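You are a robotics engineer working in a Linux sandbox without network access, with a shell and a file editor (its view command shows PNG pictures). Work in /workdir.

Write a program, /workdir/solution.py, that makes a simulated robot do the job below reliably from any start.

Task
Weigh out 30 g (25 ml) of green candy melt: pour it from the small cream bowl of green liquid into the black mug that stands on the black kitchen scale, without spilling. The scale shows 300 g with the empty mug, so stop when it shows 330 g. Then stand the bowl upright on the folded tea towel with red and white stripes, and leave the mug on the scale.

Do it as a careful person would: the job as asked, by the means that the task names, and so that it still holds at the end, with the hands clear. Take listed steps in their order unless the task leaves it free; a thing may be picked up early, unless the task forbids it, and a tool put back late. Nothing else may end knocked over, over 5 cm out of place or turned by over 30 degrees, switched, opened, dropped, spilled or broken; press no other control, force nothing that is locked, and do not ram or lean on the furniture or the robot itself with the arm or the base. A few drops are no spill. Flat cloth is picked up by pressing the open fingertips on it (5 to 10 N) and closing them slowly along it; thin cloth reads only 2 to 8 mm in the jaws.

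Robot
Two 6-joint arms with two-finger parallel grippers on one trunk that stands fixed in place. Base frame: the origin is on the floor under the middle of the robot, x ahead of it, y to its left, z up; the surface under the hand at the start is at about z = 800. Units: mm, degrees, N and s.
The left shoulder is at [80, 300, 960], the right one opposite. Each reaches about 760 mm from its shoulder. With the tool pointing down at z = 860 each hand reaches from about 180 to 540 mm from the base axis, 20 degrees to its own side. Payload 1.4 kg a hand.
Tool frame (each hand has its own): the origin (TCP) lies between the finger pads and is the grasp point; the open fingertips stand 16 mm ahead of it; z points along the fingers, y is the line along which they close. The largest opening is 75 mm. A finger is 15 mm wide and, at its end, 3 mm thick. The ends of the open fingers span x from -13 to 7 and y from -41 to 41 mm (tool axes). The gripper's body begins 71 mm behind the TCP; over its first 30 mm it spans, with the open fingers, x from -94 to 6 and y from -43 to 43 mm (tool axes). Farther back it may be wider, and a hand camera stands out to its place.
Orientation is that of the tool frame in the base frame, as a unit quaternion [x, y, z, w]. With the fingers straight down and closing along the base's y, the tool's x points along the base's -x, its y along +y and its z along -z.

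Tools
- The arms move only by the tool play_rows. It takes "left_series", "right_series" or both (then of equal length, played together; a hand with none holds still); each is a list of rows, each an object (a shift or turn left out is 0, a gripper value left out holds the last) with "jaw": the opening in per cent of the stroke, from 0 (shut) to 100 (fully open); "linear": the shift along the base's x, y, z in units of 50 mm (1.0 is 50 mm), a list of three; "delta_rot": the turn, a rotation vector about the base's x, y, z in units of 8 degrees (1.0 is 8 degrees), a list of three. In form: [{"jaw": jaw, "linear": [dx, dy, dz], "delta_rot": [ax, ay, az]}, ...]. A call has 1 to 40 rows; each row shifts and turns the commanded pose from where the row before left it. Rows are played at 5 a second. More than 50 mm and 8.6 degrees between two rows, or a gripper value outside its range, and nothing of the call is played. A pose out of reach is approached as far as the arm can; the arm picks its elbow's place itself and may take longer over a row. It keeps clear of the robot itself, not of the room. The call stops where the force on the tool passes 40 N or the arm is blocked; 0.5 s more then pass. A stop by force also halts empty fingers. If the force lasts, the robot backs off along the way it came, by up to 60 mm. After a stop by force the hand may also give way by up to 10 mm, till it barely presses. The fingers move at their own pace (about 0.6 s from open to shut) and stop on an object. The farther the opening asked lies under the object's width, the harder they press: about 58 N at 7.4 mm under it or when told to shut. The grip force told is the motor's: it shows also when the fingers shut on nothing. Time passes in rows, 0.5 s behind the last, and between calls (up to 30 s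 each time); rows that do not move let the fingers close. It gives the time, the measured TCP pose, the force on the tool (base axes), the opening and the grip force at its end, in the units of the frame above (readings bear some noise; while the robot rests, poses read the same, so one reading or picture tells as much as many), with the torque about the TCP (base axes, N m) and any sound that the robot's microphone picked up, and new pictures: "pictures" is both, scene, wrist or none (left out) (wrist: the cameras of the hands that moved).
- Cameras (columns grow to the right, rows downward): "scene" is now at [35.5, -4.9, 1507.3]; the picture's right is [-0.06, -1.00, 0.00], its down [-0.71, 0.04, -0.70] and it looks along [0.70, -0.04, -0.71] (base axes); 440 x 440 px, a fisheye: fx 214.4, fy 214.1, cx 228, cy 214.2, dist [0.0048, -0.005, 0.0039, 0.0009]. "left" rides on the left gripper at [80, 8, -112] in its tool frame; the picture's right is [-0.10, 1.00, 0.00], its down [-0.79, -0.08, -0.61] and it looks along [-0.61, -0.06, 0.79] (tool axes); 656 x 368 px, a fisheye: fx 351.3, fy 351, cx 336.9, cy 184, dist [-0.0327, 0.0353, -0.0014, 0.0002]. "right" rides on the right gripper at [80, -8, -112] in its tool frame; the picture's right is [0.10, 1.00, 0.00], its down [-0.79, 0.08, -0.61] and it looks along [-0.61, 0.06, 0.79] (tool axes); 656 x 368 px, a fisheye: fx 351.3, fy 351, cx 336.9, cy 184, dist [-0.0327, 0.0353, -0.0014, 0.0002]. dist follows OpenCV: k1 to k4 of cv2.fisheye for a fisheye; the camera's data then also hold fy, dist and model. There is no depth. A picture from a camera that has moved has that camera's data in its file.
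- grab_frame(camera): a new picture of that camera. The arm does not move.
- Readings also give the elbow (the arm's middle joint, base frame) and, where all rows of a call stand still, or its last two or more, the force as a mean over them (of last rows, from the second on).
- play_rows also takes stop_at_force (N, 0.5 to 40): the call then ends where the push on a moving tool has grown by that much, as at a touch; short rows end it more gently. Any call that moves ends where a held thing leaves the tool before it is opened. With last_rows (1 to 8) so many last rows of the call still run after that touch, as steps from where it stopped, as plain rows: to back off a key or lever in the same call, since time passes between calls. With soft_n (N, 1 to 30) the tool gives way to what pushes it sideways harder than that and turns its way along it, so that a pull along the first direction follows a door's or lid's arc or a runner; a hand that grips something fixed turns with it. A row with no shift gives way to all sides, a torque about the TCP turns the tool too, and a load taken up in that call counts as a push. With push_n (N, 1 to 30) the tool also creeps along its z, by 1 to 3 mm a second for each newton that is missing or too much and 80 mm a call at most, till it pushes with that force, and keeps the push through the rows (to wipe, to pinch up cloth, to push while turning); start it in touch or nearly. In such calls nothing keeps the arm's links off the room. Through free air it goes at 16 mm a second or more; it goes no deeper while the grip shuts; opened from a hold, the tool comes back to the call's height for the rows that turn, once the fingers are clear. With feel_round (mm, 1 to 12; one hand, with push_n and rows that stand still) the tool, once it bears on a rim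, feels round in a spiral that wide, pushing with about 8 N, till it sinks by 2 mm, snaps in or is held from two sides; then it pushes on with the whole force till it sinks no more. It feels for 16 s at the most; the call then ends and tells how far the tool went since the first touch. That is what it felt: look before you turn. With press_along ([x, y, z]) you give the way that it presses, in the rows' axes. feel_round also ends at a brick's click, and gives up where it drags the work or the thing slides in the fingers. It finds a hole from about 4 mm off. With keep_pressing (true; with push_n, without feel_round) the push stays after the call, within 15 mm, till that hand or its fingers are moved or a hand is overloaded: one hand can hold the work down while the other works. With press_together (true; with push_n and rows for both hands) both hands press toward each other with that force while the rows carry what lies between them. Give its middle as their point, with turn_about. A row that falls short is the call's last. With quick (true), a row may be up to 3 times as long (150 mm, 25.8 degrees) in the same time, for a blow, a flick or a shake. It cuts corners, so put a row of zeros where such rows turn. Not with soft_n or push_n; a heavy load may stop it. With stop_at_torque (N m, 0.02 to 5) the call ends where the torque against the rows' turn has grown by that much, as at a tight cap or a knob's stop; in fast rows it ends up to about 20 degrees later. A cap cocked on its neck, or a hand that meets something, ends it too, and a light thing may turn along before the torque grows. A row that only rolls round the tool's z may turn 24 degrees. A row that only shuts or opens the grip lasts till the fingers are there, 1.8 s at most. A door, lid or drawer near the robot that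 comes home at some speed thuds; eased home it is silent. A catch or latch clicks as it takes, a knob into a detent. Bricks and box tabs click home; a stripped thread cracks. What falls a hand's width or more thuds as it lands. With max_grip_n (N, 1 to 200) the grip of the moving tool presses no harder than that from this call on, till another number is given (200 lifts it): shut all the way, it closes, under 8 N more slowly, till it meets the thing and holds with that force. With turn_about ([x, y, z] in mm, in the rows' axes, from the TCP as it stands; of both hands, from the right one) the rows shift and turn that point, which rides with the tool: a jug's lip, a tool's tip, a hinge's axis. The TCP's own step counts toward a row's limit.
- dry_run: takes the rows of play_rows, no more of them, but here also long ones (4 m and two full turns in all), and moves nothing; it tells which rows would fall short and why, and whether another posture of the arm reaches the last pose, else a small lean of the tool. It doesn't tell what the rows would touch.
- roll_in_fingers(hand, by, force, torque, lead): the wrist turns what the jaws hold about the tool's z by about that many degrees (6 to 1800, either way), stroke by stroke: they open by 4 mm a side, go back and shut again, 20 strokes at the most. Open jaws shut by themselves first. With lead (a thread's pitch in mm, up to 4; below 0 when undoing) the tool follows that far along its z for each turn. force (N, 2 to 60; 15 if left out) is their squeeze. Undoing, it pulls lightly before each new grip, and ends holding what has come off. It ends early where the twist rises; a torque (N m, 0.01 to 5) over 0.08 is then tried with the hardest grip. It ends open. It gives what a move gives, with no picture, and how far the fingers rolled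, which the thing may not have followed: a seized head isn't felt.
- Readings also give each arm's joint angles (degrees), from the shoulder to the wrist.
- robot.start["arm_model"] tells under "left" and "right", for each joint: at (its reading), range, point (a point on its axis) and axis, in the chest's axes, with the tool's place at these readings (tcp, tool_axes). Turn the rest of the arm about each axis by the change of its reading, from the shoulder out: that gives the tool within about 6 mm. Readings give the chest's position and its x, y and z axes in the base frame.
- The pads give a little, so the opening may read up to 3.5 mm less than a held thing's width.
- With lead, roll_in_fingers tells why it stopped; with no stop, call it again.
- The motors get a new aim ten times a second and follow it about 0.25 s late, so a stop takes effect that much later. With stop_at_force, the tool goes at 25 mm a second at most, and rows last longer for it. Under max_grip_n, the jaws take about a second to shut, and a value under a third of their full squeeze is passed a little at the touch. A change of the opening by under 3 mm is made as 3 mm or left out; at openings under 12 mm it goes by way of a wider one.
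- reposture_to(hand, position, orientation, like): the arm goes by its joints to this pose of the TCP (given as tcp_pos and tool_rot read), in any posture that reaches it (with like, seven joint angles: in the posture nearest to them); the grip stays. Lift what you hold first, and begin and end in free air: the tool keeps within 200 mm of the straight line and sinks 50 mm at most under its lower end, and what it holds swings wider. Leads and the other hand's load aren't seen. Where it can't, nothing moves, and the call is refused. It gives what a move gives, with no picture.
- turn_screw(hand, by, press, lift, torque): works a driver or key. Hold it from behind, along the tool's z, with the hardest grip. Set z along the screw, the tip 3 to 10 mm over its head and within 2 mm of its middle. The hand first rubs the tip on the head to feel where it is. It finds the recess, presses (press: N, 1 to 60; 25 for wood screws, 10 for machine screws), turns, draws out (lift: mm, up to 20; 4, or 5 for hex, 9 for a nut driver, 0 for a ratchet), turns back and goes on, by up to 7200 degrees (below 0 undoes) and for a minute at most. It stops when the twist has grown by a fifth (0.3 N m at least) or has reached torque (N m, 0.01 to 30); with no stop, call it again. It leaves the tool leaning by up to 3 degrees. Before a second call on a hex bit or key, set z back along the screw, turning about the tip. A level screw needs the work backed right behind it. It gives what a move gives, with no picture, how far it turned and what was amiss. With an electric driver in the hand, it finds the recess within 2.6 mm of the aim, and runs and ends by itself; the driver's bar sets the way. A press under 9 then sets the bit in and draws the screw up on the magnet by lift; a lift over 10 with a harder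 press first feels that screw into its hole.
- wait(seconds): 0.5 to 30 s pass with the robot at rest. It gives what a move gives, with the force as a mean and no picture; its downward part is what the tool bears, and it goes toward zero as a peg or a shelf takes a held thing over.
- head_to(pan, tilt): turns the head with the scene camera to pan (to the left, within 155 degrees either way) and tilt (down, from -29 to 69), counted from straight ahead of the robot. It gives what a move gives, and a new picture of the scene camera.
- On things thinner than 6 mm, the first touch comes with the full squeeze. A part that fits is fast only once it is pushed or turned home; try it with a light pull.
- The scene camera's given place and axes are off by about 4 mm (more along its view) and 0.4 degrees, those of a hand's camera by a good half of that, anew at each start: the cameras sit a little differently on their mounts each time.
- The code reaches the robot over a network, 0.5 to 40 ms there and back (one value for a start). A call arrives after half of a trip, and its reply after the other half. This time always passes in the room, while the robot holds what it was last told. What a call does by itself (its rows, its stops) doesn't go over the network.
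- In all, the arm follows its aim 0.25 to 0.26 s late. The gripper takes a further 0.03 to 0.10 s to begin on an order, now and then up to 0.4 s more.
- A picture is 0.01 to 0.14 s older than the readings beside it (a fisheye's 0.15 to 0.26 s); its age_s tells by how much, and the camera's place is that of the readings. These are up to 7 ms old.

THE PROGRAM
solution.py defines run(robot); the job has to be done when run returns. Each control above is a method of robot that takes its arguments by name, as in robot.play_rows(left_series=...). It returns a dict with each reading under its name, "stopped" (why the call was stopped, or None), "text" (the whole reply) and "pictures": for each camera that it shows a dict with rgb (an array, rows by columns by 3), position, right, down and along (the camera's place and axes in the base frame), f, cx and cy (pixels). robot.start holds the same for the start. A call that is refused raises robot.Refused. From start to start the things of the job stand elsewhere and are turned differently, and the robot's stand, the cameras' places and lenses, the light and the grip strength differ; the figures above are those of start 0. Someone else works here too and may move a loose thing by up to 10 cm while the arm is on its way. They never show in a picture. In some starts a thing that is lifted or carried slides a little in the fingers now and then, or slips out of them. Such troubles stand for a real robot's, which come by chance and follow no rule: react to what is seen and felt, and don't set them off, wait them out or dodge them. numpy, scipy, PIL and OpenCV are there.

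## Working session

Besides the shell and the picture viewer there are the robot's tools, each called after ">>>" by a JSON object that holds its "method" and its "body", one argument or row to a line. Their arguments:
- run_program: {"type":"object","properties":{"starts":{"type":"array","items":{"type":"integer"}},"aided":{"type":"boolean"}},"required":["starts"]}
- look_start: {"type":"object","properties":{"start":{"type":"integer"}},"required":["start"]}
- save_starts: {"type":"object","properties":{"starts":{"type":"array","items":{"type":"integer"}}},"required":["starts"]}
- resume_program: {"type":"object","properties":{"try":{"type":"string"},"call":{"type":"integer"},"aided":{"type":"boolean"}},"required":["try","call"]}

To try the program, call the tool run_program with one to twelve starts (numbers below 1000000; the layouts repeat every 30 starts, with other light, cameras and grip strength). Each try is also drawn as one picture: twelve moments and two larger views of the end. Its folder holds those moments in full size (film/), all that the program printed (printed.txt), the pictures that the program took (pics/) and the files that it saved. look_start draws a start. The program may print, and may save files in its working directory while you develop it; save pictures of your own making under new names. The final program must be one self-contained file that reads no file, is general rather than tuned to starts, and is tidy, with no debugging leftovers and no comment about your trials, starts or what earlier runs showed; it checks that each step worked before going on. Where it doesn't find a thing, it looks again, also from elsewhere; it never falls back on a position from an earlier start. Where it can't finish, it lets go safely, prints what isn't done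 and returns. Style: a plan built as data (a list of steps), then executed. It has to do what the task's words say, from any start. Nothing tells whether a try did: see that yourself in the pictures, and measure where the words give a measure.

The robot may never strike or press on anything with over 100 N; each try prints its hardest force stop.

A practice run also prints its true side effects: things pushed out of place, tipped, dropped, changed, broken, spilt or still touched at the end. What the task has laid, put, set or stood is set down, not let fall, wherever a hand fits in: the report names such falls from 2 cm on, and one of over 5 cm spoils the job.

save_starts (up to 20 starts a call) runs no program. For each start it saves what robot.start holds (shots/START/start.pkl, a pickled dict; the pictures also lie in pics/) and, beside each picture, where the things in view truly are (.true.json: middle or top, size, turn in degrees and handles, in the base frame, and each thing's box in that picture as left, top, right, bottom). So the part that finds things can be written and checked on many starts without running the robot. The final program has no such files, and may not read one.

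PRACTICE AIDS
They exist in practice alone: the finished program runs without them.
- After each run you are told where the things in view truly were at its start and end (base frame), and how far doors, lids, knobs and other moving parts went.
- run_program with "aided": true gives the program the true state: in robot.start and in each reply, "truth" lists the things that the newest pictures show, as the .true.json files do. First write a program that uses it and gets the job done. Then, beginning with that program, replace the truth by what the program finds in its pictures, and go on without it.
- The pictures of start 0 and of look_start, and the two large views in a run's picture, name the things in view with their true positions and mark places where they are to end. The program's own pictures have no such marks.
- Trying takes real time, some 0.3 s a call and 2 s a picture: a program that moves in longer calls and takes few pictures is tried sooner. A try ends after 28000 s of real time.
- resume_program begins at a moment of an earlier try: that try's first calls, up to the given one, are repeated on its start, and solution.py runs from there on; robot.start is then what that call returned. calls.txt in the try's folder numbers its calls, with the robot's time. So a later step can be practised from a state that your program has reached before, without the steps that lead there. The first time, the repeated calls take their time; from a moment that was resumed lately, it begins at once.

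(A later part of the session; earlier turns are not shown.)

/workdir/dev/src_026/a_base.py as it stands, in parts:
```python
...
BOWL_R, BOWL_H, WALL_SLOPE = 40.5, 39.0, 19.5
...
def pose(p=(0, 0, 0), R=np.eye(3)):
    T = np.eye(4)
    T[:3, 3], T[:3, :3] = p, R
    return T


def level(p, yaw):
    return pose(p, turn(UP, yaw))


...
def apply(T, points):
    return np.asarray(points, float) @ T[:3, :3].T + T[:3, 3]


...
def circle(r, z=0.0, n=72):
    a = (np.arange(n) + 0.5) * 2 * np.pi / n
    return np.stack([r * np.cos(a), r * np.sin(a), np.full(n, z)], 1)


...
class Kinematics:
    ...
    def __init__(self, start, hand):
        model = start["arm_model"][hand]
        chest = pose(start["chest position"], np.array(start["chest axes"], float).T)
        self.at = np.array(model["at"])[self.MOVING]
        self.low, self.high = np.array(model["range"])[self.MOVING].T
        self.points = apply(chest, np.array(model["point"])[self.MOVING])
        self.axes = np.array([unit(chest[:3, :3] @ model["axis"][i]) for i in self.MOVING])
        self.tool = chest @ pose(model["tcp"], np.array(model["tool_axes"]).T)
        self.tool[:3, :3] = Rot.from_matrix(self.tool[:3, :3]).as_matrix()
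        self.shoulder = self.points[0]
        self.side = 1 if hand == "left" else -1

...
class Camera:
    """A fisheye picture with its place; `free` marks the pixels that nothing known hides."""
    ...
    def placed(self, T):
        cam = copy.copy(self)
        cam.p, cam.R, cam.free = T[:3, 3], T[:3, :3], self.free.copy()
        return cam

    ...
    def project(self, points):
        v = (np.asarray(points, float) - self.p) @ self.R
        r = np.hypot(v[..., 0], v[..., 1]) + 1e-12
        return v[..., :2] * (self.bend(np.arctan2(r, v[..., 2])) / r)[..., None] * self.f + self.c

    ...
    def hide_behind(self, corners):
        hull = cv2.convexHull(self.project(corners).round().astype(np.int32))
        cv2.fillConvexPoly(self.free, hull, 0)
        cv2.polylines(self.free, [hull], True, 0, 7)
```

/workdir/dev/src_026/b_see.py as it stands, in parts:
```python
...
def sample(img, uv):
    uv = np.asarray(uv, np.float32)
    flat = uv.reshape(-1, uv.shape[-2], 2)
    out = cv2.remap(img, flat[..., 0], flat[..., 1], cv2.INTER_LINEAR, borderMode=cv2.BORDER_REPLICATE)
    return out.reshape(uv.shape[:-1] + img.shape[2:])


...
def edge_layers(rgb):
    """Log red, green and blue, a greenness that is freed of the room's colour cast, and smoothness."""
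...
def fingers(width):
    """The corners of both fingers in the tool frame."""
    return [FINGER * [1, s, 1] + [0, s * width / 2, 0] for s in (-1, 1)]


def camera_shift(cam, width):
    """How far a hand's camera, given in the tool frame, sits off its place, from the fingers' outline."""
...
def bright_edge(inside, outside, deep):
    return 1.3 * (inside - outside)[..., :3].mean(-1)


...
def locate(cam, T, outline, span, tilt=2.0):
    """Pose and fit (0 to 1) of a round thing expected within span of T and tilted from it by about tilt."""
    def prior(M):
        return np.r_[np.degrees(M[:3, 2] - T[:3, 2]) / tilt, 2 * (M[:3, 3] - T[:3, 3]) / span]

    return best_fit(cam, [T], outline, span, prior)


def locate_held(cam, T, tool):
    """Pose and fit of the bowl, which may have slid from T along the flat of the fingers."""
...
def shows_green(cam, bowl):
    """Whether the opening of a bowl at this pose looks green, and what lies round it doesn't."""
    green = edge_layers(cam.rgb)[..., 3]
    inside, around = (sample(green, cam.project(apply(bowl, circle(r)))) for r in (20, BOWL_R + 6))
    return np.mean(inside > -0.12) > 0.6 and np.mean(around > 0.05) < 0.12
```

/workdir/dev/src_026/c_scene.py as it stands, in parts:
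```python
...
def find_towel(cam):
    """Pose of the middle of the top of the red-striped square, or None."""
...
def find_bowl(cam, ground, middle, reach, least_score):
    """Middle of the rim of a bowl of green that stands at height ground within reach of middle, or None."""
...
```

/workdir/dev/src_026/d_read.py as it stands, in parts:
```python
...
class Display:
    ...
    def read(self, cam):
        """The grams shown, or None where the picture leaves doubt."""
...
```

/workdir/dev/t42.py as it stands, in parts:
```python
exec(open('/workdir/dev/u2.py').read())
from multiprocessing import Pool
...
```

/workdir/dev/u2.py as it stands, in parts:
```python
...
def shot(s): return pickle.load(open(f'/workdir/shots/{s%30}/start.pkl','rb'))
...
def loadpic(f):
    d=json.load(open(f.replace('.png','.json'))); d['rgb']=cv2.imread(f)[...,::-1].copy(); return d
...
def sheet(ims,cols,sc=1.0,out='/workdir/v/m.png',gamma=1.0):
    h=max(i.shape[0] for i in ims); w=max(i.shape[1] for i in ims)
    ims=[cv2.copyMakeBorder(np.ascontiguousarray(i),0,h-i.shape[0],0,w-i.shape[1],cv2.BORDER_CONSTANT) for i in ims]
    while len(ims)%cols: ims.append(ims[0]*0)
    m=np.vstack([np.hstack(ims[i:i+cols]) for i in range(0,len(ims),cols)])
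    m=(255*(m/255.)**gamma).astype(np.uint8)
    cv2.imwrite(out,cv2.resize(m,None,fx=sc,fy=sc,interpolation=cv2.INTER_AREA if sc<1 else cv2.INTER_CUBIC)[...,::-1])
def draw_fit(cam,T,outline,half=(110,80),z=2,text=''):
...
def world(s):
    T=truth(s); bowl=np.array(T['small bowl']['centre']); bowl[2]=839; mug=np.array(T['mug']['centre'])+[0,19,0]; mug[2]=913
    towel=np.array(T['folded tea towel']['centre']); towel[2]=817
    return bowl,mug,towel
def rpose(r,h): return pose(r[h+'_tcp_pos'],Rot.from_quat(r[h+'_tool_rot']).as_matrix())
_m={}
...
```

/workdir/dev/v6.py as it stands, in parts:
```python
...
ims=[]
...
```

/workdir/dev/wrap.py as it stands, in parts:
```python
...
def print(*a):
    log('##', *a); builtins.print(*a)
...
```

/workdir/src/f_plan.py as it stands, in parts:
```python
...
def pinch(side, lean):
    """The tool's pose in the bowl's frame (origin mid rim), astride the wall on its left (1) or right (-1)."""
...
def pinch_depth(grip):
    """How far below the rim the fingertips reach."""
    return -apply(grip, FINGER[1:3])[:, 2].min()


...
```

>>> {"method": "run_program", "body": {
  "starts": [1021,1033,1035]
}}

```text
start 1021: the program ran to its end; ended at 237 s after 234 calls; force stops 0; side effects: none; picture: runs/027_start1021/film.png
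truly, at the start (base frame, mm): small bowl middle [710.0, 47.0, 820.0], turned 106.0 degrees; mug middle [403.0, -168.0, 865.0], turned -90.0 degrees; folded tea towel middle [381.0, 138.0, 808.0], turned -150.0 degrees; right eye of the bomb middle [424.0, 393.0, 866.0], turned -136.0 degrees; left eye of the bomb middle [422.0, 411.0, 866.0], turned -99.0 degrees; chocolate bomb with eyes middle [426.0, 403.0, 833.0], turned -110.0 degrees; paper case of the bomb with eyes middle [425.0, 400.0, 814.0], turned -90.0 degrees; food brush middle [315.0, 400.0, 803.0], turned -90.0 degrees; kitchen scale tare button middle [299.0, -205.0, 819.0], slid to -0.0 (shut 0.0, open 2.0); kitchen scale middle [385.0, -150.0, 809.0], turned -90.0 degrees; round-tip piping bag middle [519.0, -488.0, 820.0]; grass piping nozzle middle [601.0, -394.0, 814.0], turned -177.0 degrees; skeleton hand ornament middle [648.0, 218.0, 821.0], turned -90.0 degrees; grass-tip piping bag middle [602.0, -488.0, 821.0]; short flameless candle middle [698.0, -188.0, 875.0], turned -50.0 degrees; remote off button middle [566.0, 570.0, 815.0], slid to -0.0 (shut 0.0, open 2.0)
truly, at the end (base frame, mm): small bowl middle [375.0, 138.0, 836.0], turned 103.0 degrees; mug middle [403.0, -168.0, 865.0], turned -90.0 degrees; folded tea towel middle [381.0, 138.0, 808.0], turned -150.0 degrees; food brush middle [315.0, 400.0, 803.0], turned -90.0 degrees; chocolate bomb with eyes middle [426.0, 403.0, 833.0], turned -110.0 degrees; paper case of the bomb with eyes middle [425.0, 400.0, 814.0], turned -90.0 degrees; kitchen scale tare button middle [299.0, -205.0, 819.0], slid to -0.0 (shut 0.0, open 2.0); round piping nozzle middle [522.0, -394.0, 814.0], turned -4.0 degrees; round-tip piping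 bag middle [519.0, -488.0, 820.0]; kitchen scale middle [385.0, -150.0, 809.0], turned -90.0 degrees; grass piping nozzle middle [601.0, -394.0, 814.0], turned -177.0 degrees; grass-tip piping bag middle [602.0, -488.0, 821.0]; candle remote middle [580.0, 570.0, 807.0], turned -90.0 degrees; skeleton hand ornament middle [648.0, 218.0, 821.0], turned -90.0 degrees; teaspoon middle [580.0, -670.0, 807.0], turned 0.0 degrees
truly, parts that move: kitchen scale tare button slides from 0 (shut) to 2 (open) mm: -0 at the start, -0 to -0 on the way, -0 at the end; remote off button slides from 0 (shut) to 2 (open) mm: -0 at the start, -0 to -0 on the way, -0 at the end; remote on button slides from 0 (shut) to 2 (open) mm: -0 at the start, -0 to -0 on the way, -0 at the end
Done: the scale shows 330 g and the bowl stands on the towel.

start 1033: the program ran to its end; ended at 238 s after 223 calls; force stops 0; side effects: none; picture: runs/027_start1033/film.png
truly, at the start (base frame, mm): small bowl middle [691.0, 8.0, 820.0], turned 11.0 degrees; mug middle [503.0, -118.0, 865.0], turned -90.0 degrees; folded tea towel middle [435.0, 210.0, 808.0], turned -20.0 degrees; kitchen scale tare button middle [399.0, -155.0, 819.0], slid to -0.0 (shut 0.0, open 2.0); food brush middle [415.0, 450.0, 803.0], turned -90.0 degrees; chocolate bomb with eyes middle [526.0, 453.0, 833.0], turned -110.0 degrees; paper case of the bomb with eyes middle [525.0, 450.0, 814.0], turned -90.0 degrees; kitchen scale middle [485.0, -100.0, 809.0], turned -90.0 degrees; round-tip piping bag middle [619.0, -438.0, 820.0]; grass piping nozzle middle [701.0, -344.0, 814.0], turned -177.0 degrees; grass-tip piping bag middle [702.0, -438.0, 821.0]; skeleton hand ornament middle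 [748.0, 268.0, 821.0], turned -90.0 degrees; eye dish middle [805.0, -360.0, 807.0], turned -90.0 degrees; remote off button middle [666.0, 620.0, 815.0], slid to -0.0 (shut 0.0, open 2.0); candle remote middle [680.0, 620.0, 807.0], turned -90.0 degrees; short flameless candle middle [798.0, -138.0, 875.0], turned -50.0 degrees
truly, at the end (base frame, mm): small bowl middle [434.0, 211.0, 836.0], turned 15.0 degrees; mug middle [503.0, -118.0, 865.0], turned -90.0 degrees; folded tea towel middle [435.0, 210.0, 808.0], turned -20.0 degrees; chocolate bomb with eyes middle [526.0, 453.0, 833.0], turned -110.0 degrees; paper case of the bomb with eyes middle [525.0, 450.0, 814.0], turned -90.0 degrees; kitchen scale tare button middle [399.0, -155.0, 819.0], slid to -0.0 (shut 0.0, open 2.0); round-tip piping bag middle [619.0, -438.0, 820.0]; round piping nozzle middle [622.0, -344.0, 814.0], turned -4.0 degrees; kitchen scale middle [485.0, -100.0, 809.0], turned -90.0 degrees; grass-tip piping bag middle [702.0, -438.0, 821.0]; grass piping nozzle middle [701.0, -344.0, 814.0], turned -177.0 degrees
truly, parts that move: kitchen scale tare button slides from 0 (shut) to 2 (open) mm: -0 at the start, -0 to -0 on the way, -0 at the end; remote off button slides from 0 (shut) to 2 (open) mm: -0 at the start, -0 to -0 on the way, -0 at the end
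Done: the scale shows 330 g and the bowl stands on the towel.

start 1035: the program ran to its end; ended at 236 s after 215 calls; force stops 0; side effects: none; picture: runs/027_start1035/film.png
truly, at the start (base frame, mm): small bowl middle [587.0, -118.0, 820.0], turned -172.0 degrees; mug middle [353.0, -218.0, 865.0], turned -90.0 degrees; folded tea towel middle [311.0, 70.0, 808.0], turned 163.0 degrees; right eye of the bomb middle [374.0, 343.0, 866.0], turned -136.0 degrees; left eye of the bomb middle [372.0, 361.0, 866.0], turned -99.0 degrees; chocolate bomb with eyes middle [376.0, 353.0, 833.0], turned -110.0 degrees; paper case of the bomb with eyes middle [375.0, 350.0, 814.0], turned -90.0 degrees; kitchen scale middle [335.0, -200.0, 809.0], turned -90.0 degrees; food brush middle [265.0, 350.0, 803.0], turned -90.0 degrees; kitchen scale tare button middle [249.0, -255.0, 819.0], slid to -0.0 (shut 0.0, open 2.0); round piping nozzle middle [472.0, -444.0, 814.0], turned -4.0 degrees; grass piping nozzle middle [551.0, -444.0, 814.0], turned -177.0 degrees; skeleton hand ornament middle [598.0, 168.0, 821.0], turned -90.0 degrees; short flameless candle middle [648.0, -238.0, 875.0], turned -50.0 degrees; round-tip piping bag middle [469.0, -538.0, 820.0]; remote off button middle [516.0, 520.0, 815.0], slid to -0.0 (shut 0.0, open 2.0)
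truly, at the end (base frame, mm): small bowl middle [307.0, 78.0, 836.0], turned 179.0 degrees; mug middle [353.0, -218.0, 865.0], turned -90.0 degrees; folded tea towel middle [311.0, 70.0, 808.0], turned 163.0 degrees; chocolate bomb with eyes middle [376.0, 353.0, 833.0], turned -110.0 degrees; paper case of the bomb with eyes middle [375.0, 350.0, 814.0], turned -90.0 degrees; food brush middle [265.0, 350.0, 803.0], turned -90.0 degrees; kitchen scale tare button middle [249.0, -255.0, 819.0], slid to -0.0 (shut 0.0, open 2.0); round piping nozzle middle [472.0, -444.0, 814.0], turned -4.0 degrees; kitchen scale middle [335.0, -200.0, 809.0], turned -90.0 degrees; round-tip piping bag middle [469.0, -538.0, 820.0]; grass piping nozzle middle [551.0, -444.0, 814.0], turned -177.0 degrees; candle remote middle [530.0, 520.0, 807.0], turned -90.0 degrees; grass-tip piping bag middle [552.0, -538.0, 821.0]; short flameless candle middle [648.0, -238.0, 875.0], turned -50.0 degrees; soiled paper case middle [610.0, 575.0, 814.0], turned -50.0 degrees; skeleton hand ornament middle [598.0, 168.0, 821.0], turned -90.0 degrees
truly, parts that move: kitchen scale tare button slides from 0 (shut) to 2 (open) mm: -0 at the start, -0 to -0 on the way, -0 at the end; remote off button slides from 0 (shut) to 2 (open) mm: -0 at the start, -0 to -0 on the way, -0 at the end; remote on button slides from 0 (shut) to 2 (open) mm: -0 at the start, -0 to -0 on the way, -0 at the end
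Could not pour until the scale shows 330 g: the hold was no longer good, so the bowl was put down.
Done: the scale shows 329 g and the bowl stands on the towel.
```

```bash
cd /workdir; for r in 026_start1021 026_start1033 026_start1035; do echo $r; ls runs/$r/pics/*.png | sed 's/.*\///; s/.png//' | awk -F_ '{k=substr($2,1,1); if (k!=l) printf " %s%s", k,$1; else n++; if (k==l) printf "."; l=k}'; echo; done; cat runs/026_start1021/pics/011_left.json 2>/dev/null | head -c 600; tail -12 dev/u2.py
```

```text
026_start1021
 l000 r000 s000. l012........... s058 l063....... r099.................................................... l218 r221........ s244 l246 s249.
026_start1033
 l000 r000 s000. l012....... r048. l053 s058 l060 s064. r090........ l126. r130 l133........................................................................... s300 r302 s305. r308 s311. r314 s317. r320 s323. r326 s329. r332 s335. r338 s339 r341
026_start1035
 l000 r000 s000. l012........... r060....... l081 r085......... l109 s113 l115. s121. r142 s146 r151 s155 r160...... l188................................................................... s340 r342 s345.
def rpose(r,h): return pose(r[h+'_tcp_pos'],Rot.from_quat(r[h+'_tool_rot']).as_matrix())
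_m={}
def oldcam(run,n):
    r=rep(run,n); h=[k for k in r['pictures']][0]; s=int(run.split('start')[1]); st=shot(s)
    if (run,h) not in _m:
        lens=Camera(loadpic(f'/workdir/runs/{run}/pics/000_{h}.png')); mount=np.linalg.inv(rpose(st,h))@pose(lens.p,lens.R)
        mount[:3,3]+=camera_shift(lens.placed(mount),st[h+'_width']); _m[run,h]=lens,mount
    lens,mount=_m[run,h]; P=rpose(r,h); cam=lens.placed(P@mount); cam.rgb=r['pictures'][h]['rgb']
    for f in fingers(r[h+'_width']): cam.hide_behind(apply(P,f))
    return cam,P,r
def loadfit(run,name):
    d=pickle.load(open(f'/workdir/runs/{run}/fit{name}.pkl','rb')); c=Camera.__new__(Camera); c.__dict__.update(d['cam']); d['cam']=c; return d
```

```bash
cd /workdir; cat > dev/v8.py <<'E'
exec(open('/workdir/dev/u2.py').read())
run=sys.argv[1]; ims=[]
for n in sys.argv[2:]:
    f=glob.glob(f'runs/{run}/pics/{int(n):03d}_*.png')[0]; d=loadpic(f); im=d['rgb']
    im=im[20:330,150:550].copy() if 'scene' not in f else cv2.resize(im[100:300,90:350],(400,310))
    cv2.putText(im,'%s %s'%(n,np.round(d['position'])),(3,14),0,0.5,(255,255,255),1); ims.append(im)
sheet(ims,4,0.85,gamma=0.75)
E
python3 dev/v8.py 026_start1021 12 16 20 24 28 32 36 40 44 48 52 56 2>&1 | tail -1; ls runs/026_start1021/pics/0[0-6]*.png | sed 's/.*\///' | tr '\n' ' '; echo; ls runs/026_start1035/pics/1[2-7]*.png | sed 's/.*\///' | tr '\n' ' '
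```

```text
IndexError: list index out of range
000_left.png 000_right.png 000_scene.png 007_scene.png 012_left.png 016_left.png 019_left.png 023_left.png 026_left.png 030_left.png 033_left.png 037_left.png 040_left.png 044_left.png 047_left.png 051_left.png 058_scene.png 063_left.png 067_left.png 
121_scene.png 137_scene.png 142_right.png 146_scene.png 151_right.png 155_scene.png 160_right.png 163_right.png 166_right.png 170_right.png 173_right.png 176_right.png 
```

```bash
cd /workdir; python3 dev/v8.py 026_start1021 12 16 19 23 26 30 33 37 40 44 47 51
```

```text
(no output)
```

View /workdir/v/m.png

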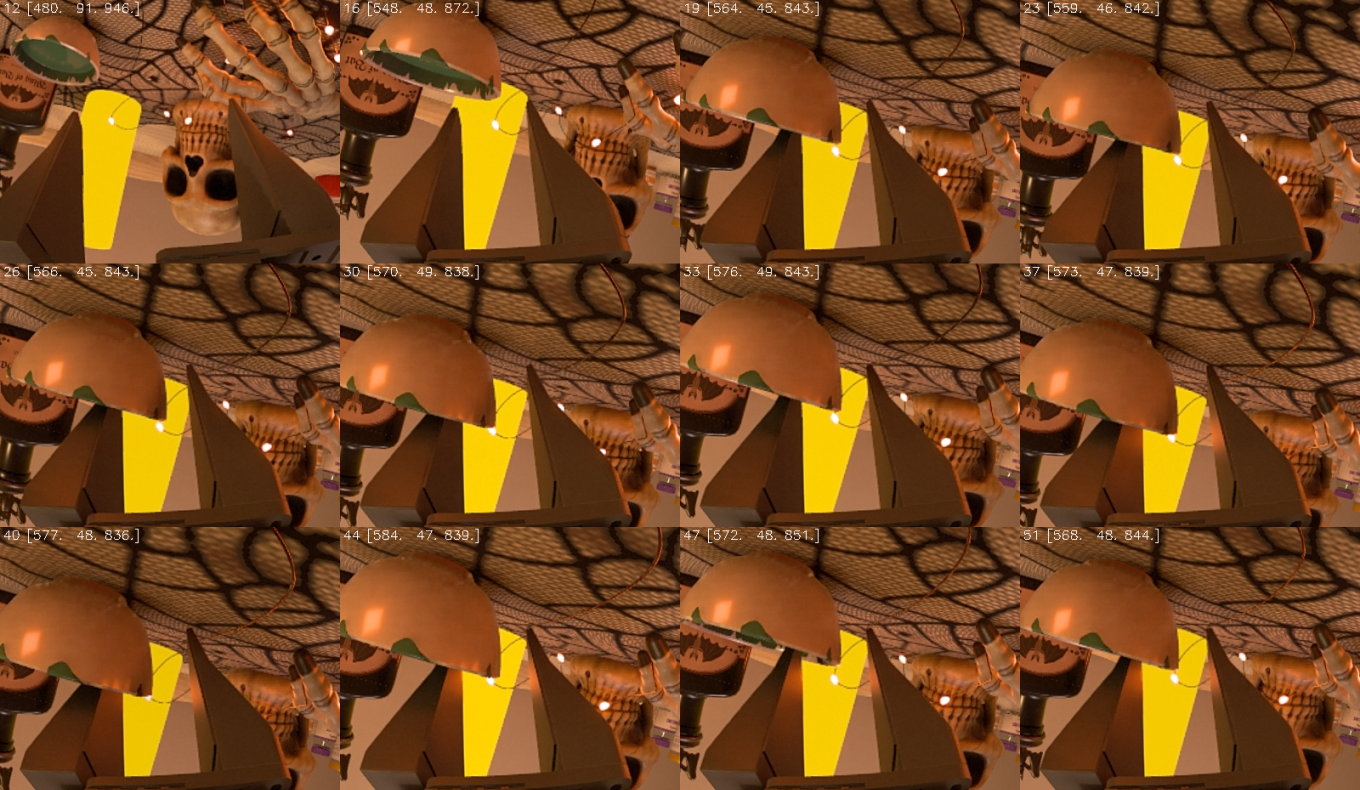

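```bash
cd /workdir; cat >> dev/u2.py <<'E'
def jcam(run,n,width):
    f=glob.glob(f'/workdir/runs/{run}/pics/{int(n):03d}_*.png')[0]; h=f.split('_')[-1][:-4]; st=shot(int(run.split('start')[1]))
    if (run,h,1) not in _m:
        lens=Camera(loadpic(f'/workdir/runs/{run}/pics/000_{h}.png')); nom=np.linalg.inv(rpose(st,h))@pose(lens.p,lens.R); mount=nom.copy()
        mount[:3,3]+=camera_shift(lens.placed(mount),st[h+'_width']); _m[run,h,1]=lens,mount,nom
    lens,mount,nom=_m[run,h,1]; c=Camera(loadpic(f)); P=pose(c.p,c.R)@np.linalg.inv(nom); cam=lens.placed(P@mount); cam.rgb=c.rgb
    for g in fingers(width): cam.hide_behind(apply(P,g))
    return cam,P
E
cat > dev/v9.py <<'E'
exec(open('/workdir/dev/u2.py').read())
run='026_start1021'; b=world(1021)[0]; T=level(b,0); ims=[]
for n,w,span in [(12,75,45),(16,34,20)]+[(n,34,12) for n in (19,23,26,30,33,37,40,44,47,51)]:
    cam,P=jcam(run,n,w); M,s=locate(cam,level(T[:3,3],0),bowl_outline,span); T=M
    print(n,'%.2f'%s,M[:3,3],M[:2,2]*57,'tool',P[:3,3]); ims.append(draw_fit(cam,M,bowl_outline,half=(110,80),z=2,text='%d %.2f'%(n,s)))
sheet(ims,4,0.75,gamma=0.8)
E
python3 dev/v9.py
```

```text
12 0.67 [705.3  48.1 835.3] [ 2.3 -0.6] tool [607.4 121.2 903.2]
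16 0.69 [707.6  47.8 837.3] [ 1.6 -1.3] tool [680.4  82.9 858.5]
19 0.66 [712.   48.1 835.8] [ 2.7 -0.6] tool [696.3  80.6 833.1]
23 0.75 [712.2  47.8 835.9] [ 2.5 -0.3] tool [692.2  78.7 828.6]
26 0.73 [714.   49.8 836.1] [ 2.7 -0.5] tool [698.5  78.6 828. ]
30 0.73 [714.5  50.  836. ] [ 3.  -0.5] tool [702.7  84.1 823.9]
33 0.68 [714.9  50.3 835.7] [3.3 0.3] tool [707.8  85.  831.5]
37 0.75 [714.4  49.3 836.4] [ 3.  -0.1] tool [704.8  82.2 821.3]
40 0.73 [715.6  49.5 836.4] [3.  0.1] tool [708.4  85.8 822. ]
44 0.75 [716.1  50.1 836.5] [ 3.2 -0.4] tool [715.6  87.  830.6]
47 0.72 [714.6  47.4 836. ] [ 1.9 -0.4] tool [704.3  83.  836.4]
51 0.67 [713.4  47.1 836.3] [2.1 0.7] tool [701.   82.1 833.7]
```

View /workdir/v/m.png

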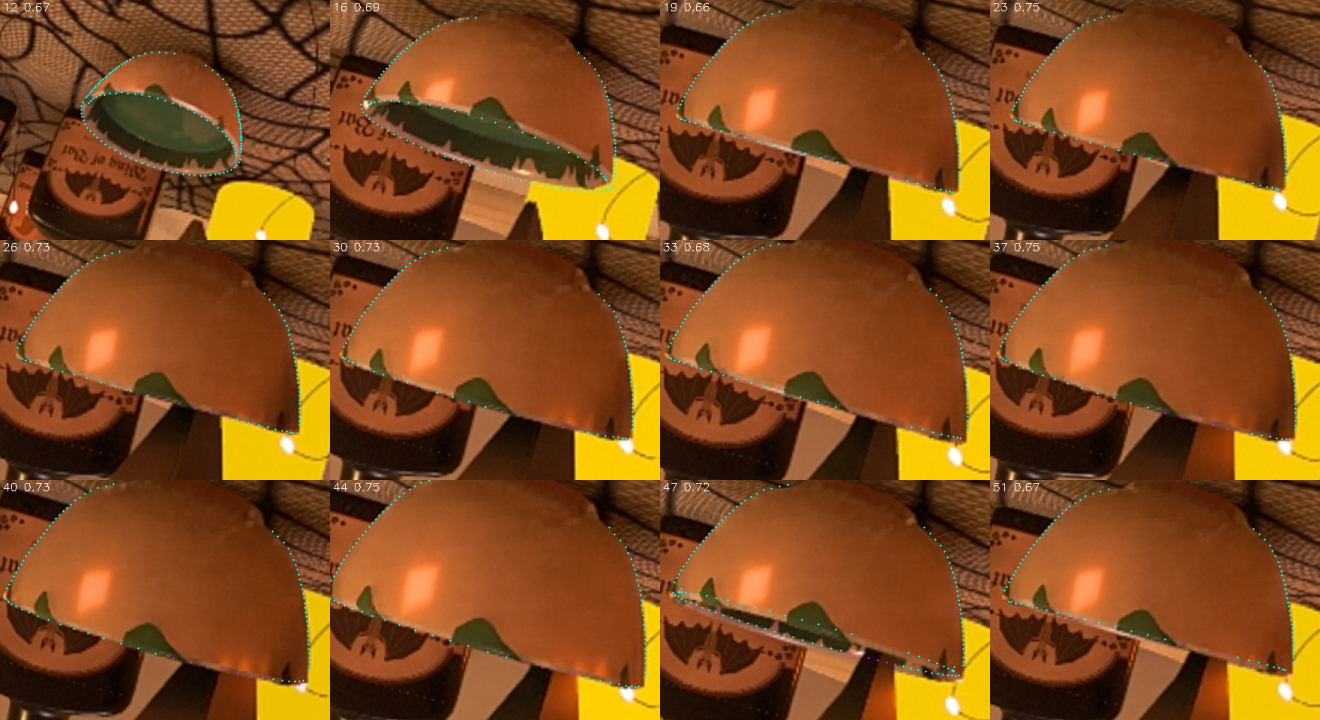

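```bash
cd /workdir; cat > dev/v9.py <<'E'
exec(open('/workdir/dev/u2.py').read())
run='026_start1035'; ims=[]
for sc,n in [(137,142),(146,151),(155,160)]:
    c=Camera(loadpic(f'runs/{run}/pics/{sc}_scene.png')); tw=find_towel(c); b=find_bowl(c,817,tw[:3,3],80,0.25)
    cam,P=jcam(run,n,75); M,s=locate(cam,level(b,0),bowl_outline,45)
    g=edge_layers(cam.rgb)[...,3]; ins,ar=(sample(g,cam.project(apply(M,circle(r)))) for r in (20,BOWL_R+6))
    print(n,b,'%.2f'%s,M[:3,3],M[:2,2]*57,'tool',P[:3,3],shows_green(cam,M),np.mean(ins>-0.12),np.mean(ar>0.05)); ims.append(draw_fit(cam,M,bowl_outline,half=(110,80),z=2,text='%d %.2f'%(n,s)))
    ims.append(cv2.resize(cam.rgb,(570,320)))
sheet(ims,2,1,gamma=0.8)
E
python3 dev/v9.py
```

```text
142 [296.  84. 856.] 0.32 [290.6  74.  882.9] [-2.4 -4.6] tool [277.   -9.5 913.5] False 0.5694444444444444 0.0
151 [296.  84. 856.] 0.34 [290.2  66.2 886.2] [-3.9 -5.5] tool [279.1  -7.3 911.8] False 0.4583333333333333 0.0
160 [296.  84. 856.] 0.36 [297.2  84.4 876. ] [-1.5 -2.4] tool [269.2 -12.6 914.1] True 0.7916666666666666 0.0
```

View /workdir/v/m.png

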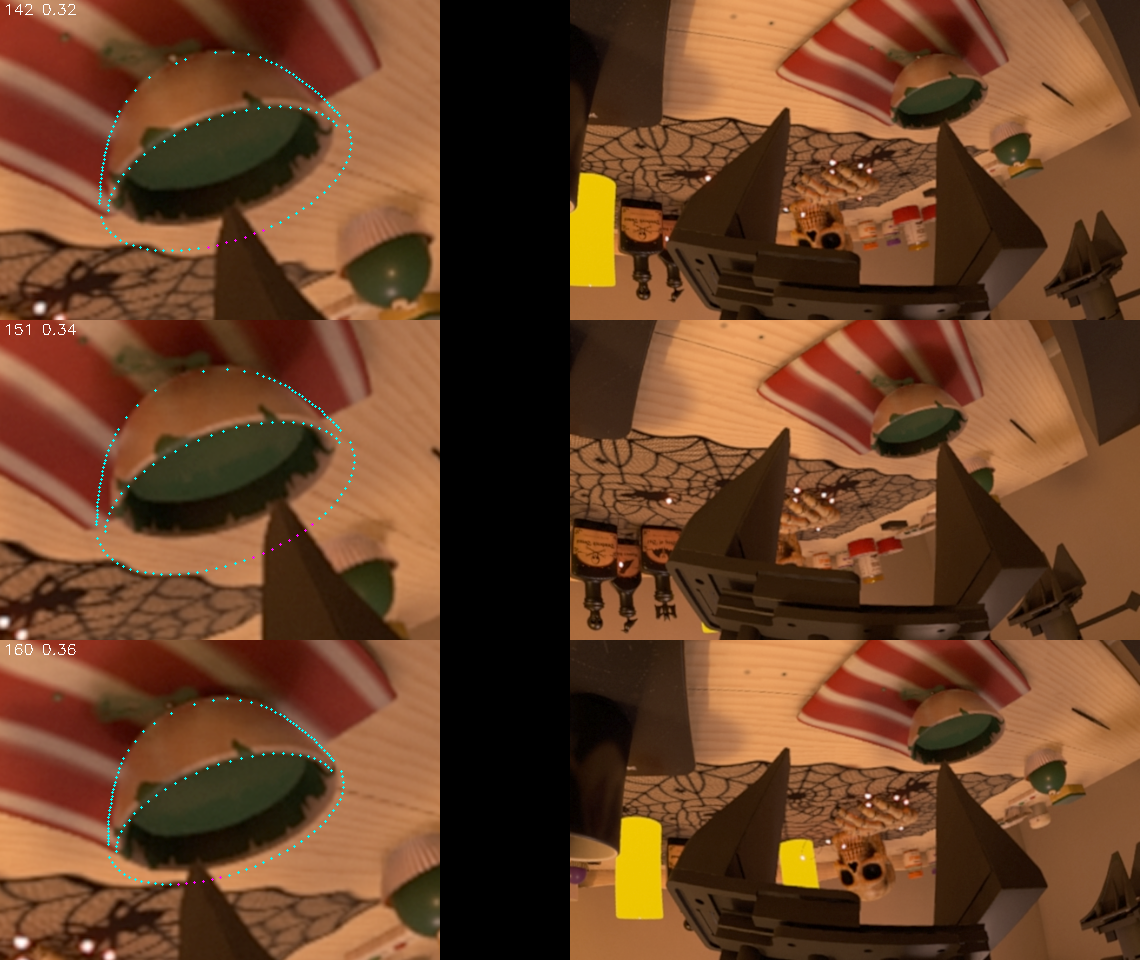

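```bash
cd /workdir; ls runs/026_start1035/pics/{0[5-9],1[0-3]}*.png | sed 's/.*\///; s/.png//' | tr '\n' ' '; sed -n 40,75p runs/026_start1035/calls.txt | awk '{printf "%s:%s:%s ", $1,$2,substr($4,1,4)}'; echo; cat dev/t32.py; cat > dev/v10.py <<'E'
exec(open('/workdir/dev/u2.py').read())
run=sys.argv[1]; ims=[]
for n in sys.argv[2:]:
    f=glob.glob(f'runs/{run}/pics/{int(n):03d}_*.png')[0]; d=loadpic(f); im=d['rgb']
    if 'scene' in f:
        c=Camera(d).project(world(int(run.split('start')[1]))[2]).astype(int); im=cv2.resize(im[c[1]-55:c[1]+35,c[0]-58:c[0]+58],(400,310),interpolation=cv2.INTER_CUBIC)
    else: im=im[0:310,130:530].copy()
    cv2.putText(im,'%s %s'%(n,np.round(d['position'])),(3,14),0,0.5,(255,255,255),1); ims.append(im)
sheet(ims,3,1,gamma=0.75)
E
```

```text
054_left 060_right 062_right 066_right 068_right 070_right 072_right 077_right 079_right 081_left 085_right 087_right 089_right 091_right 093_right 096_right 098_right 100_right 105_right 107_right 109_left 113_scene 115_left 119_left 121_scene 137_scene 40:64.9:grab 41:67.1:play 42:68.5:play 43:69.5:wait 44:69.5:grab 45:75.5:play 46:82.4:play 47:83.9:wait 48:83.9:grab 49:85.6:wait 50:85.6:grab 51:87.1:play 52:88.0:play 53:88.0:grab 54:89.1:play 55:89.1:grab 56:90.4:play 57:90.4:grab 58:91.4:play 59:91.4:grab 60:92.9:play 61:96.4:wait 62:97.9:wait 63:97.9:grab 64:99.6:wait 65:99.6:grab 66:100.7:wait 67:100.7:grab 68:103.3:play 69:104.2:play 70:104.3:grab 71:105.1:play 72:105.1:grab 73:106.0:play 74:106.0:grab 75:106.8:play 
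exec(open('/workdir/dev/u2.py').read())
from multiprocessing import Pool
def one(f):
    run=f.split('/')[-2]; n=f.split('fit')[-1][:-4]; d=loadfit(run,n); cam=d['cam']; rng=np.random.default_rng(int(n[:-1])); out=[]
    span=45 if d['span']>30 else 20 if d['span']==14 else 12
    def ok(T):
        M,s=locate(cam,T,bowl_outline,span); fa=unit(cam.p-M[:3,3])[2]>0.25
        return s, gap(M,T)[0]<span, (not fa or shows_green(cam,M)), fa, gap(M,d['M'])[0]
    out.append(('true',span,*ok(d['T']),run,n))
    for i in range(3):
        T=shifted(d['T'],along(rng.uniform(0,360))*rng.uniform(span+25,100))
        try: out.append(('false',span,*ok(T),run,n))
        except Exception as e: print('ERR',run,n,repr(e))
    return out
fs=sorted(glob.glob('/workdir/runs/02[02]*/fit*b.pkl'))
with Pool(2) as p: res=sum(p.map(one,fs),[])
for span in (45,20,12):
    t=[r for r in res if r[0]=='true' and r[1]==span]; f=[r for r in res if r[0]=='false' and r[1]==span]
    print(span,'true',len(t),[('%.2f'%r[2],int(r[3]),int(r[4]),int(r[5])) for r in sorted(t,key=lambda r:r[2])[:5]],'rejected by other',[(r[7],r[8]) for r in t if not(r[3] and r[4])])
    g=sorted([r for r in f if r[3] and r[4]],key=lambda r:-r[2])
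    print(span,'false',len(f),len(g),[('%.2f'%r[2],int(r[5]),round(r[6])) for r in g[:14]])
```

```bash
cd /workdir; python3 dev/v10.py 026_start1035 54 81 109 113 115 119 121 137 345
```

```text
(no output)
```

View /workdir/v/m.png

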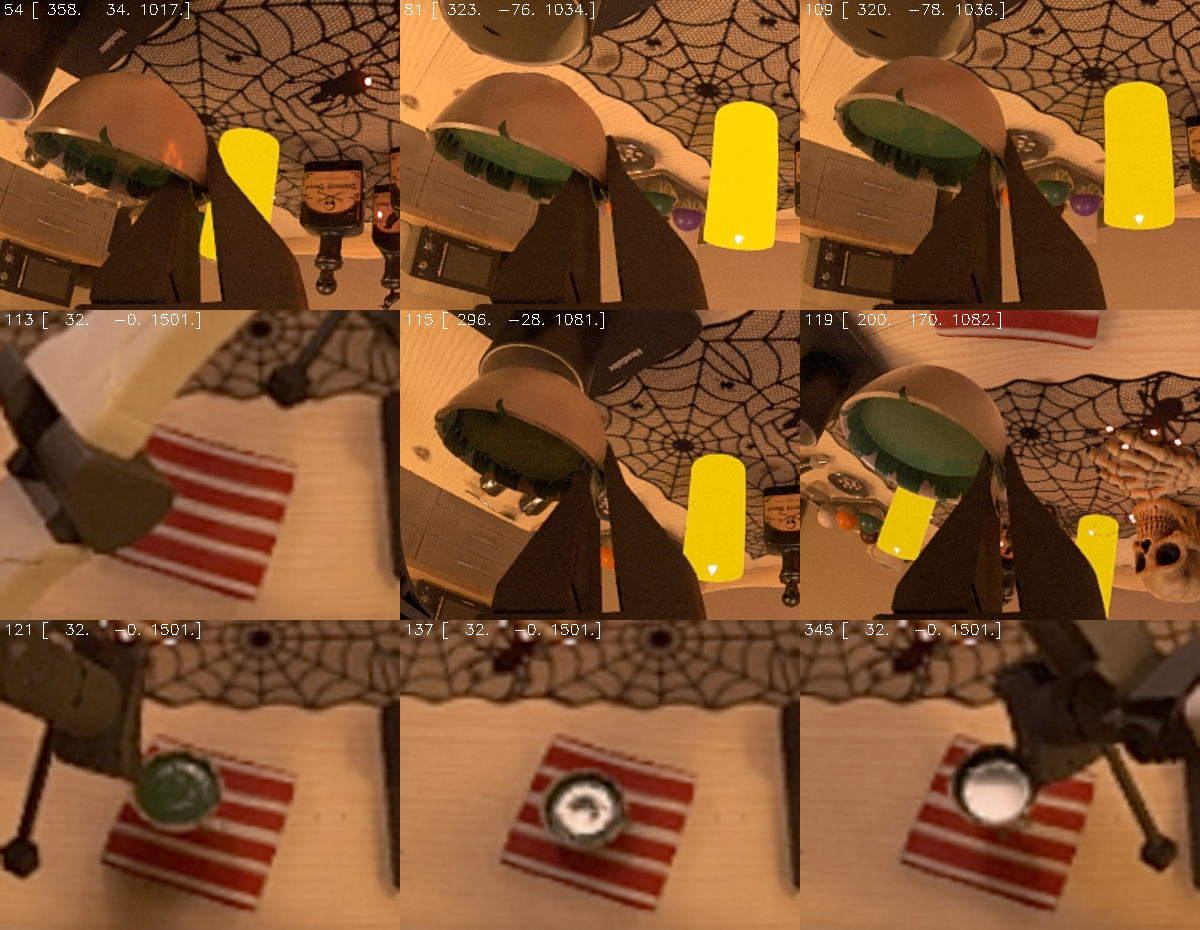

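```bash
cd /workdir; cat > dev/v9.py <<'E'
exec(open('/workdir/dev/u2.py').read())
run='026_start1035'; ims=[]
old=far_rim_edge
def new(inside, outside, deep):
    b=bright_edge(inside, outside, deep)
    return np.maximum(b,-0.8*b) * np.clip((0.04 - np.maximum(inside, outside)[..., 3]) / 0.12, 0, 1)
for fn in (old,new):
  far_rim_edge=fn; grip=pinch(1,40)
  for n,w in [(54,4.6),(81,4),(109,3.3),(115,2.8),(119,2.6)]:
    cam,P=jcam(run,n,w); M,s=locate_held(cam,P@np.linalg.inv(grip),P); B=np.linalg.inv(M)@P
    if s>0.45: grip=B
    print(n,'%.2f depth %.1f lean %.1f tilt %.1f'%(s,pinch_depth(B),np.degrees(np.arctan2(-B[2, 0], -B[2, 2])),np.degrees(np.arccos(M[2,2])))); ims.append(draw_fit(cam,M,bowl_outline,half=(110,80),z=2,text='%d %.2f'%(n,s)))
  for sc,n in [(137,142),(146,151),(155,160)]:
    cam,P=jcam(run,n,75); M,s=locate(cam,level([296,84,856],0),bowl_outline,45); print(n,'%.2f'%s,M[:3,3]); ims.append(draw_fit(cam,M,bowl_outline,half=(110,80),z=2,text='%d %.2f'%(n,s)))
sheet(ims,4,0.75,gamma=0.8)
E
python3 dev/v9.py
```

```text
54 0.46 depth 25.3 lean 35.9 tilt 2.7
81 0.40 depth 24.7 lean 33.8 tilt 3.6
109 0.49 depth 15.8 lean 29.0 tilt 11.5
115 0.46 depth 17.0 lean 28.8 tilt 2.9
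119 0.56 depth 13.5 lean 23.2 tilt 4.3
142 0.32 [290.6  74.  882.9]
151 0.34 [290.2  66.2 886.2]
160 0.36 [297.2  84.4 876. ]
54 0.62 depth 26.0 lean 35.6 tilt 3.6
81 0.60 depth 24.4 lean 34.0 tilt 3.4
109 0.70 depth 14.7 lean 29.7 tilt 11.4
115 0.69 depth 16.1 lean 29.6 tilt 3.6
119 0.57 depth 12.9 lean 24.2 tilt 3.1
142 0.51 [311.8 101.4 861.1]
151 0.64 [302.5  91.2 866.8]
160 0.62 [304.9  93.7 867.3]
```

View /workdir/v/m.png

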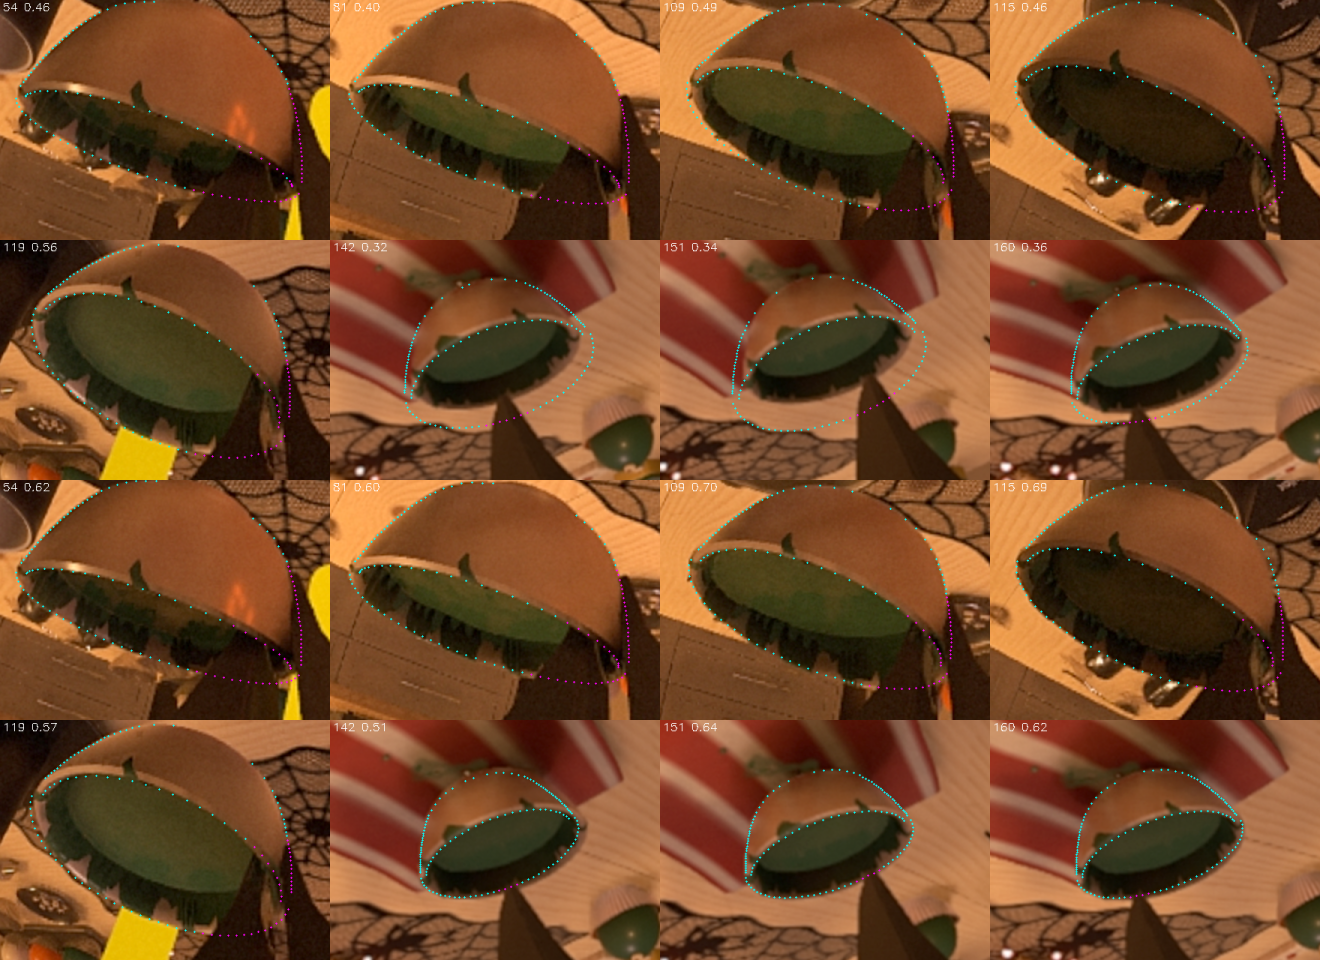

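```bash
cd /workdir; cat > dev/v11.py <<'E'
exec(open('/workdir/dev/u2.py').read())
ims=[]
for d in sys.argv[1:]:
    f=sorted(glob.glob(f'{d}/pics/*_scene.png'),key=lambda f:int(f.split('/')[-1].split('_')[0]))[-1]; cam=Camera(loadpic(f))
    b,m,t=world(int(d.split('start')[1])); x,y=np.mgrid[0:230,0:440]; mid=(m+t)/2
    P=np.dstack([mid[0]+115-x,mid[1]+235-y*1.1,np.full(x.shape,808)])
    im=cv2.remap(cam.rgb,*np.moveaxis(cam.project(P).astype(np.float32),-1,0),cv2.INTER_CUBIC)
    cv2.putText(im,d[5:],(3,14),0,0.5,(255,255,255),1); ims.append(im)
sheet(ims,3,1,gamma=0.8)
E
python3 dev/v11.py runs/026* runs/025_start22[27] 
```

```text
(no output)
```

View /workdir/v/m.png

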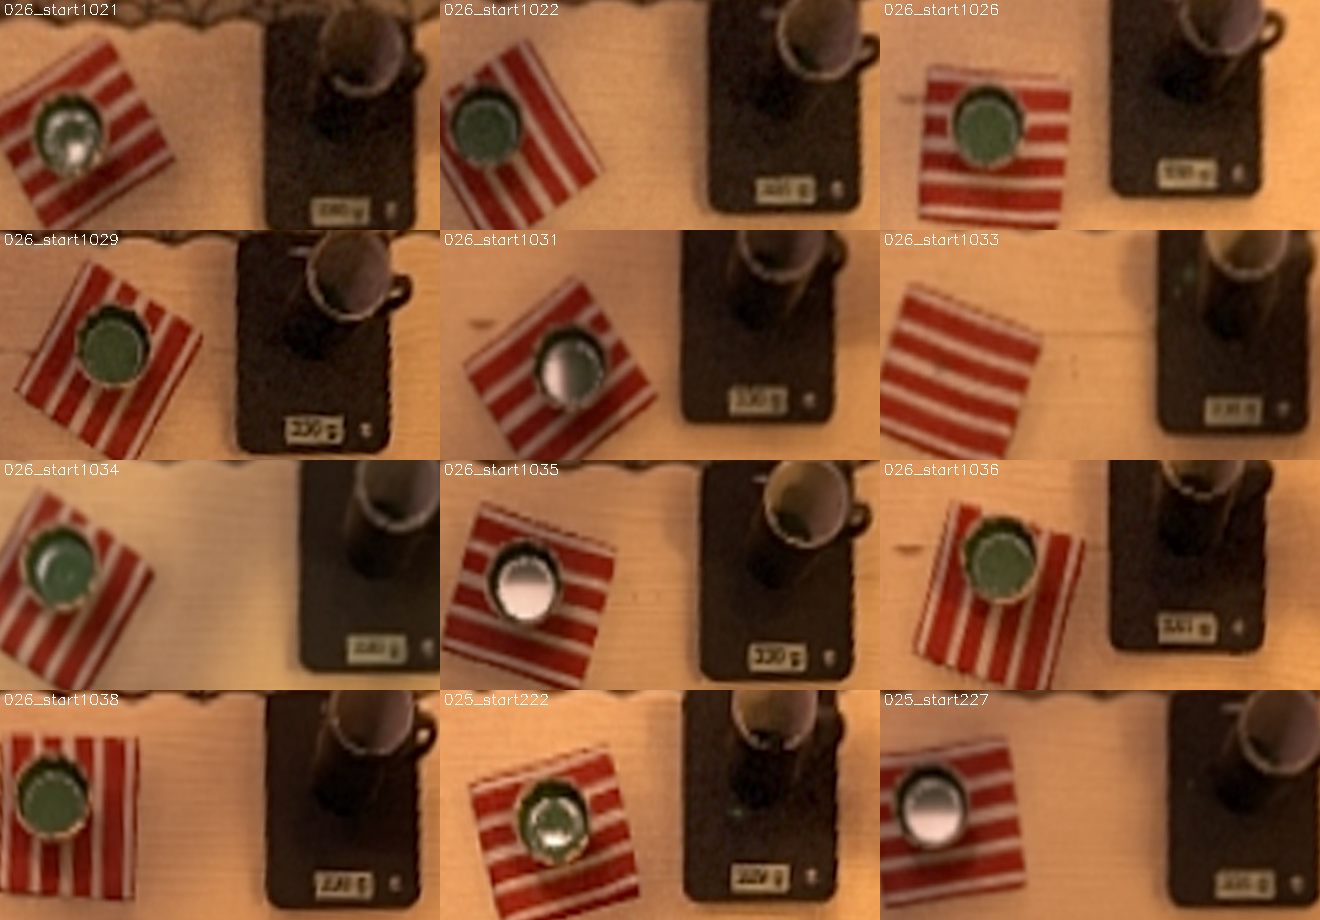

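```bash
cd /workdir; ls runs/026_start1033/pics/0[0-6]*.png | sed 's/.*\///; s/.png//' | tr '\n' ' '; cat > dev/v9.py <<'E'
exec(open('/workdir/dev/u2.py').read())
run='026_start1033'; ims=[]
def far_rim_edge(inside, outside, deep):
    b=bright_edge(inside, outside, deep)
    return np.maximum(b,-0.8*b) * np.clip((0.04 - np.maximum(inside, outside)[..., 3]) / 0.12, 0, 1)
ns=[int(f.split('/')[-1][:3]) for f in sorted(glob.glob(f'runs/{run}/pics/0[0-6]*_left.png'))][5:]
grip=pinch(1,50)
for n in ns:
    cam,P=jcam(run,n,5); M,s=locate_held(cam,P@np.linalg.inv(grip),P); B=np.linalg.inv(M)@P
    if s>0.45: grip=B
    print(n,'%.2f depth %.1f lean %.1f tilt %.1f'%(s,pinch_depth(B),np.degrees(np.arctan2(-B[2, 0], -B[2, 2])),np.degrees(np.arccos(M[2,2]))),M[:3,3]); ims.append(draw_fit(cam,M,bowl_outline,half=(130,95),z=2,text='%d %.2f'%(n,s)))
for n in (48,50): ims.append(cv2.resize(loadpic(f'runs/{run}/pics/0{n}_right.png')['rgb'],(520,292)))
sheet(ims,3,0.85,gamma=0.8)
E
python3 dev/v9.py
```

```text
000_left 000_right 000_scene 007_scene 012_left 016_left 019_left 023_left 026_left 031_left 035_left 041_left 048_right 051_right 053_left 058_scene 060_left 064_scene 26 0.58 depth 21.3 lean 45.3 tilt 2.3 [686.4   4.1 845.6]
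31 0.55 depth 20.6 lean 41.7 tilt 8.2 [692.6   0.3 885.8]
35 0.58 depth 21.0 lean 41.7 tilt 0.8 [640.8  24.4 994.3]
41 0.59 depth 20.8 lean 41.4 tilt 2.9 [531.4  24.1 986.5]
53 0.59 depth 20.1 lean 34.7 tilt 6.4 [530.7 -80.5 993.1]
60 0.54 depth 20.6 lean 34.7 tilt 2.2 [ 483.5  -38.9 1019.7]Traceback (most recent call last):
  File "/workdir/dev/v9.py", line 12, in <module>
    for n in (48,50): ims.append(cv2.resize(loadpic(f'runs/{run}/pics/0{n}_right.png')['rgb'],(520,292)))
                                            ~~~~~~~^^^^^^^^^^^^^^^^^^^^^^^^^^^^^^^^^^^
  File "<string>", line 11, in loadpic
FileNotFoundError: [Errno 2] No such file or directory: 'runs/026_start1033/pics/050_right.json'
```

View /workdir/v/m.png

```text
The path /workdir/v/m.png does not exist. Please provide a valid path.
```

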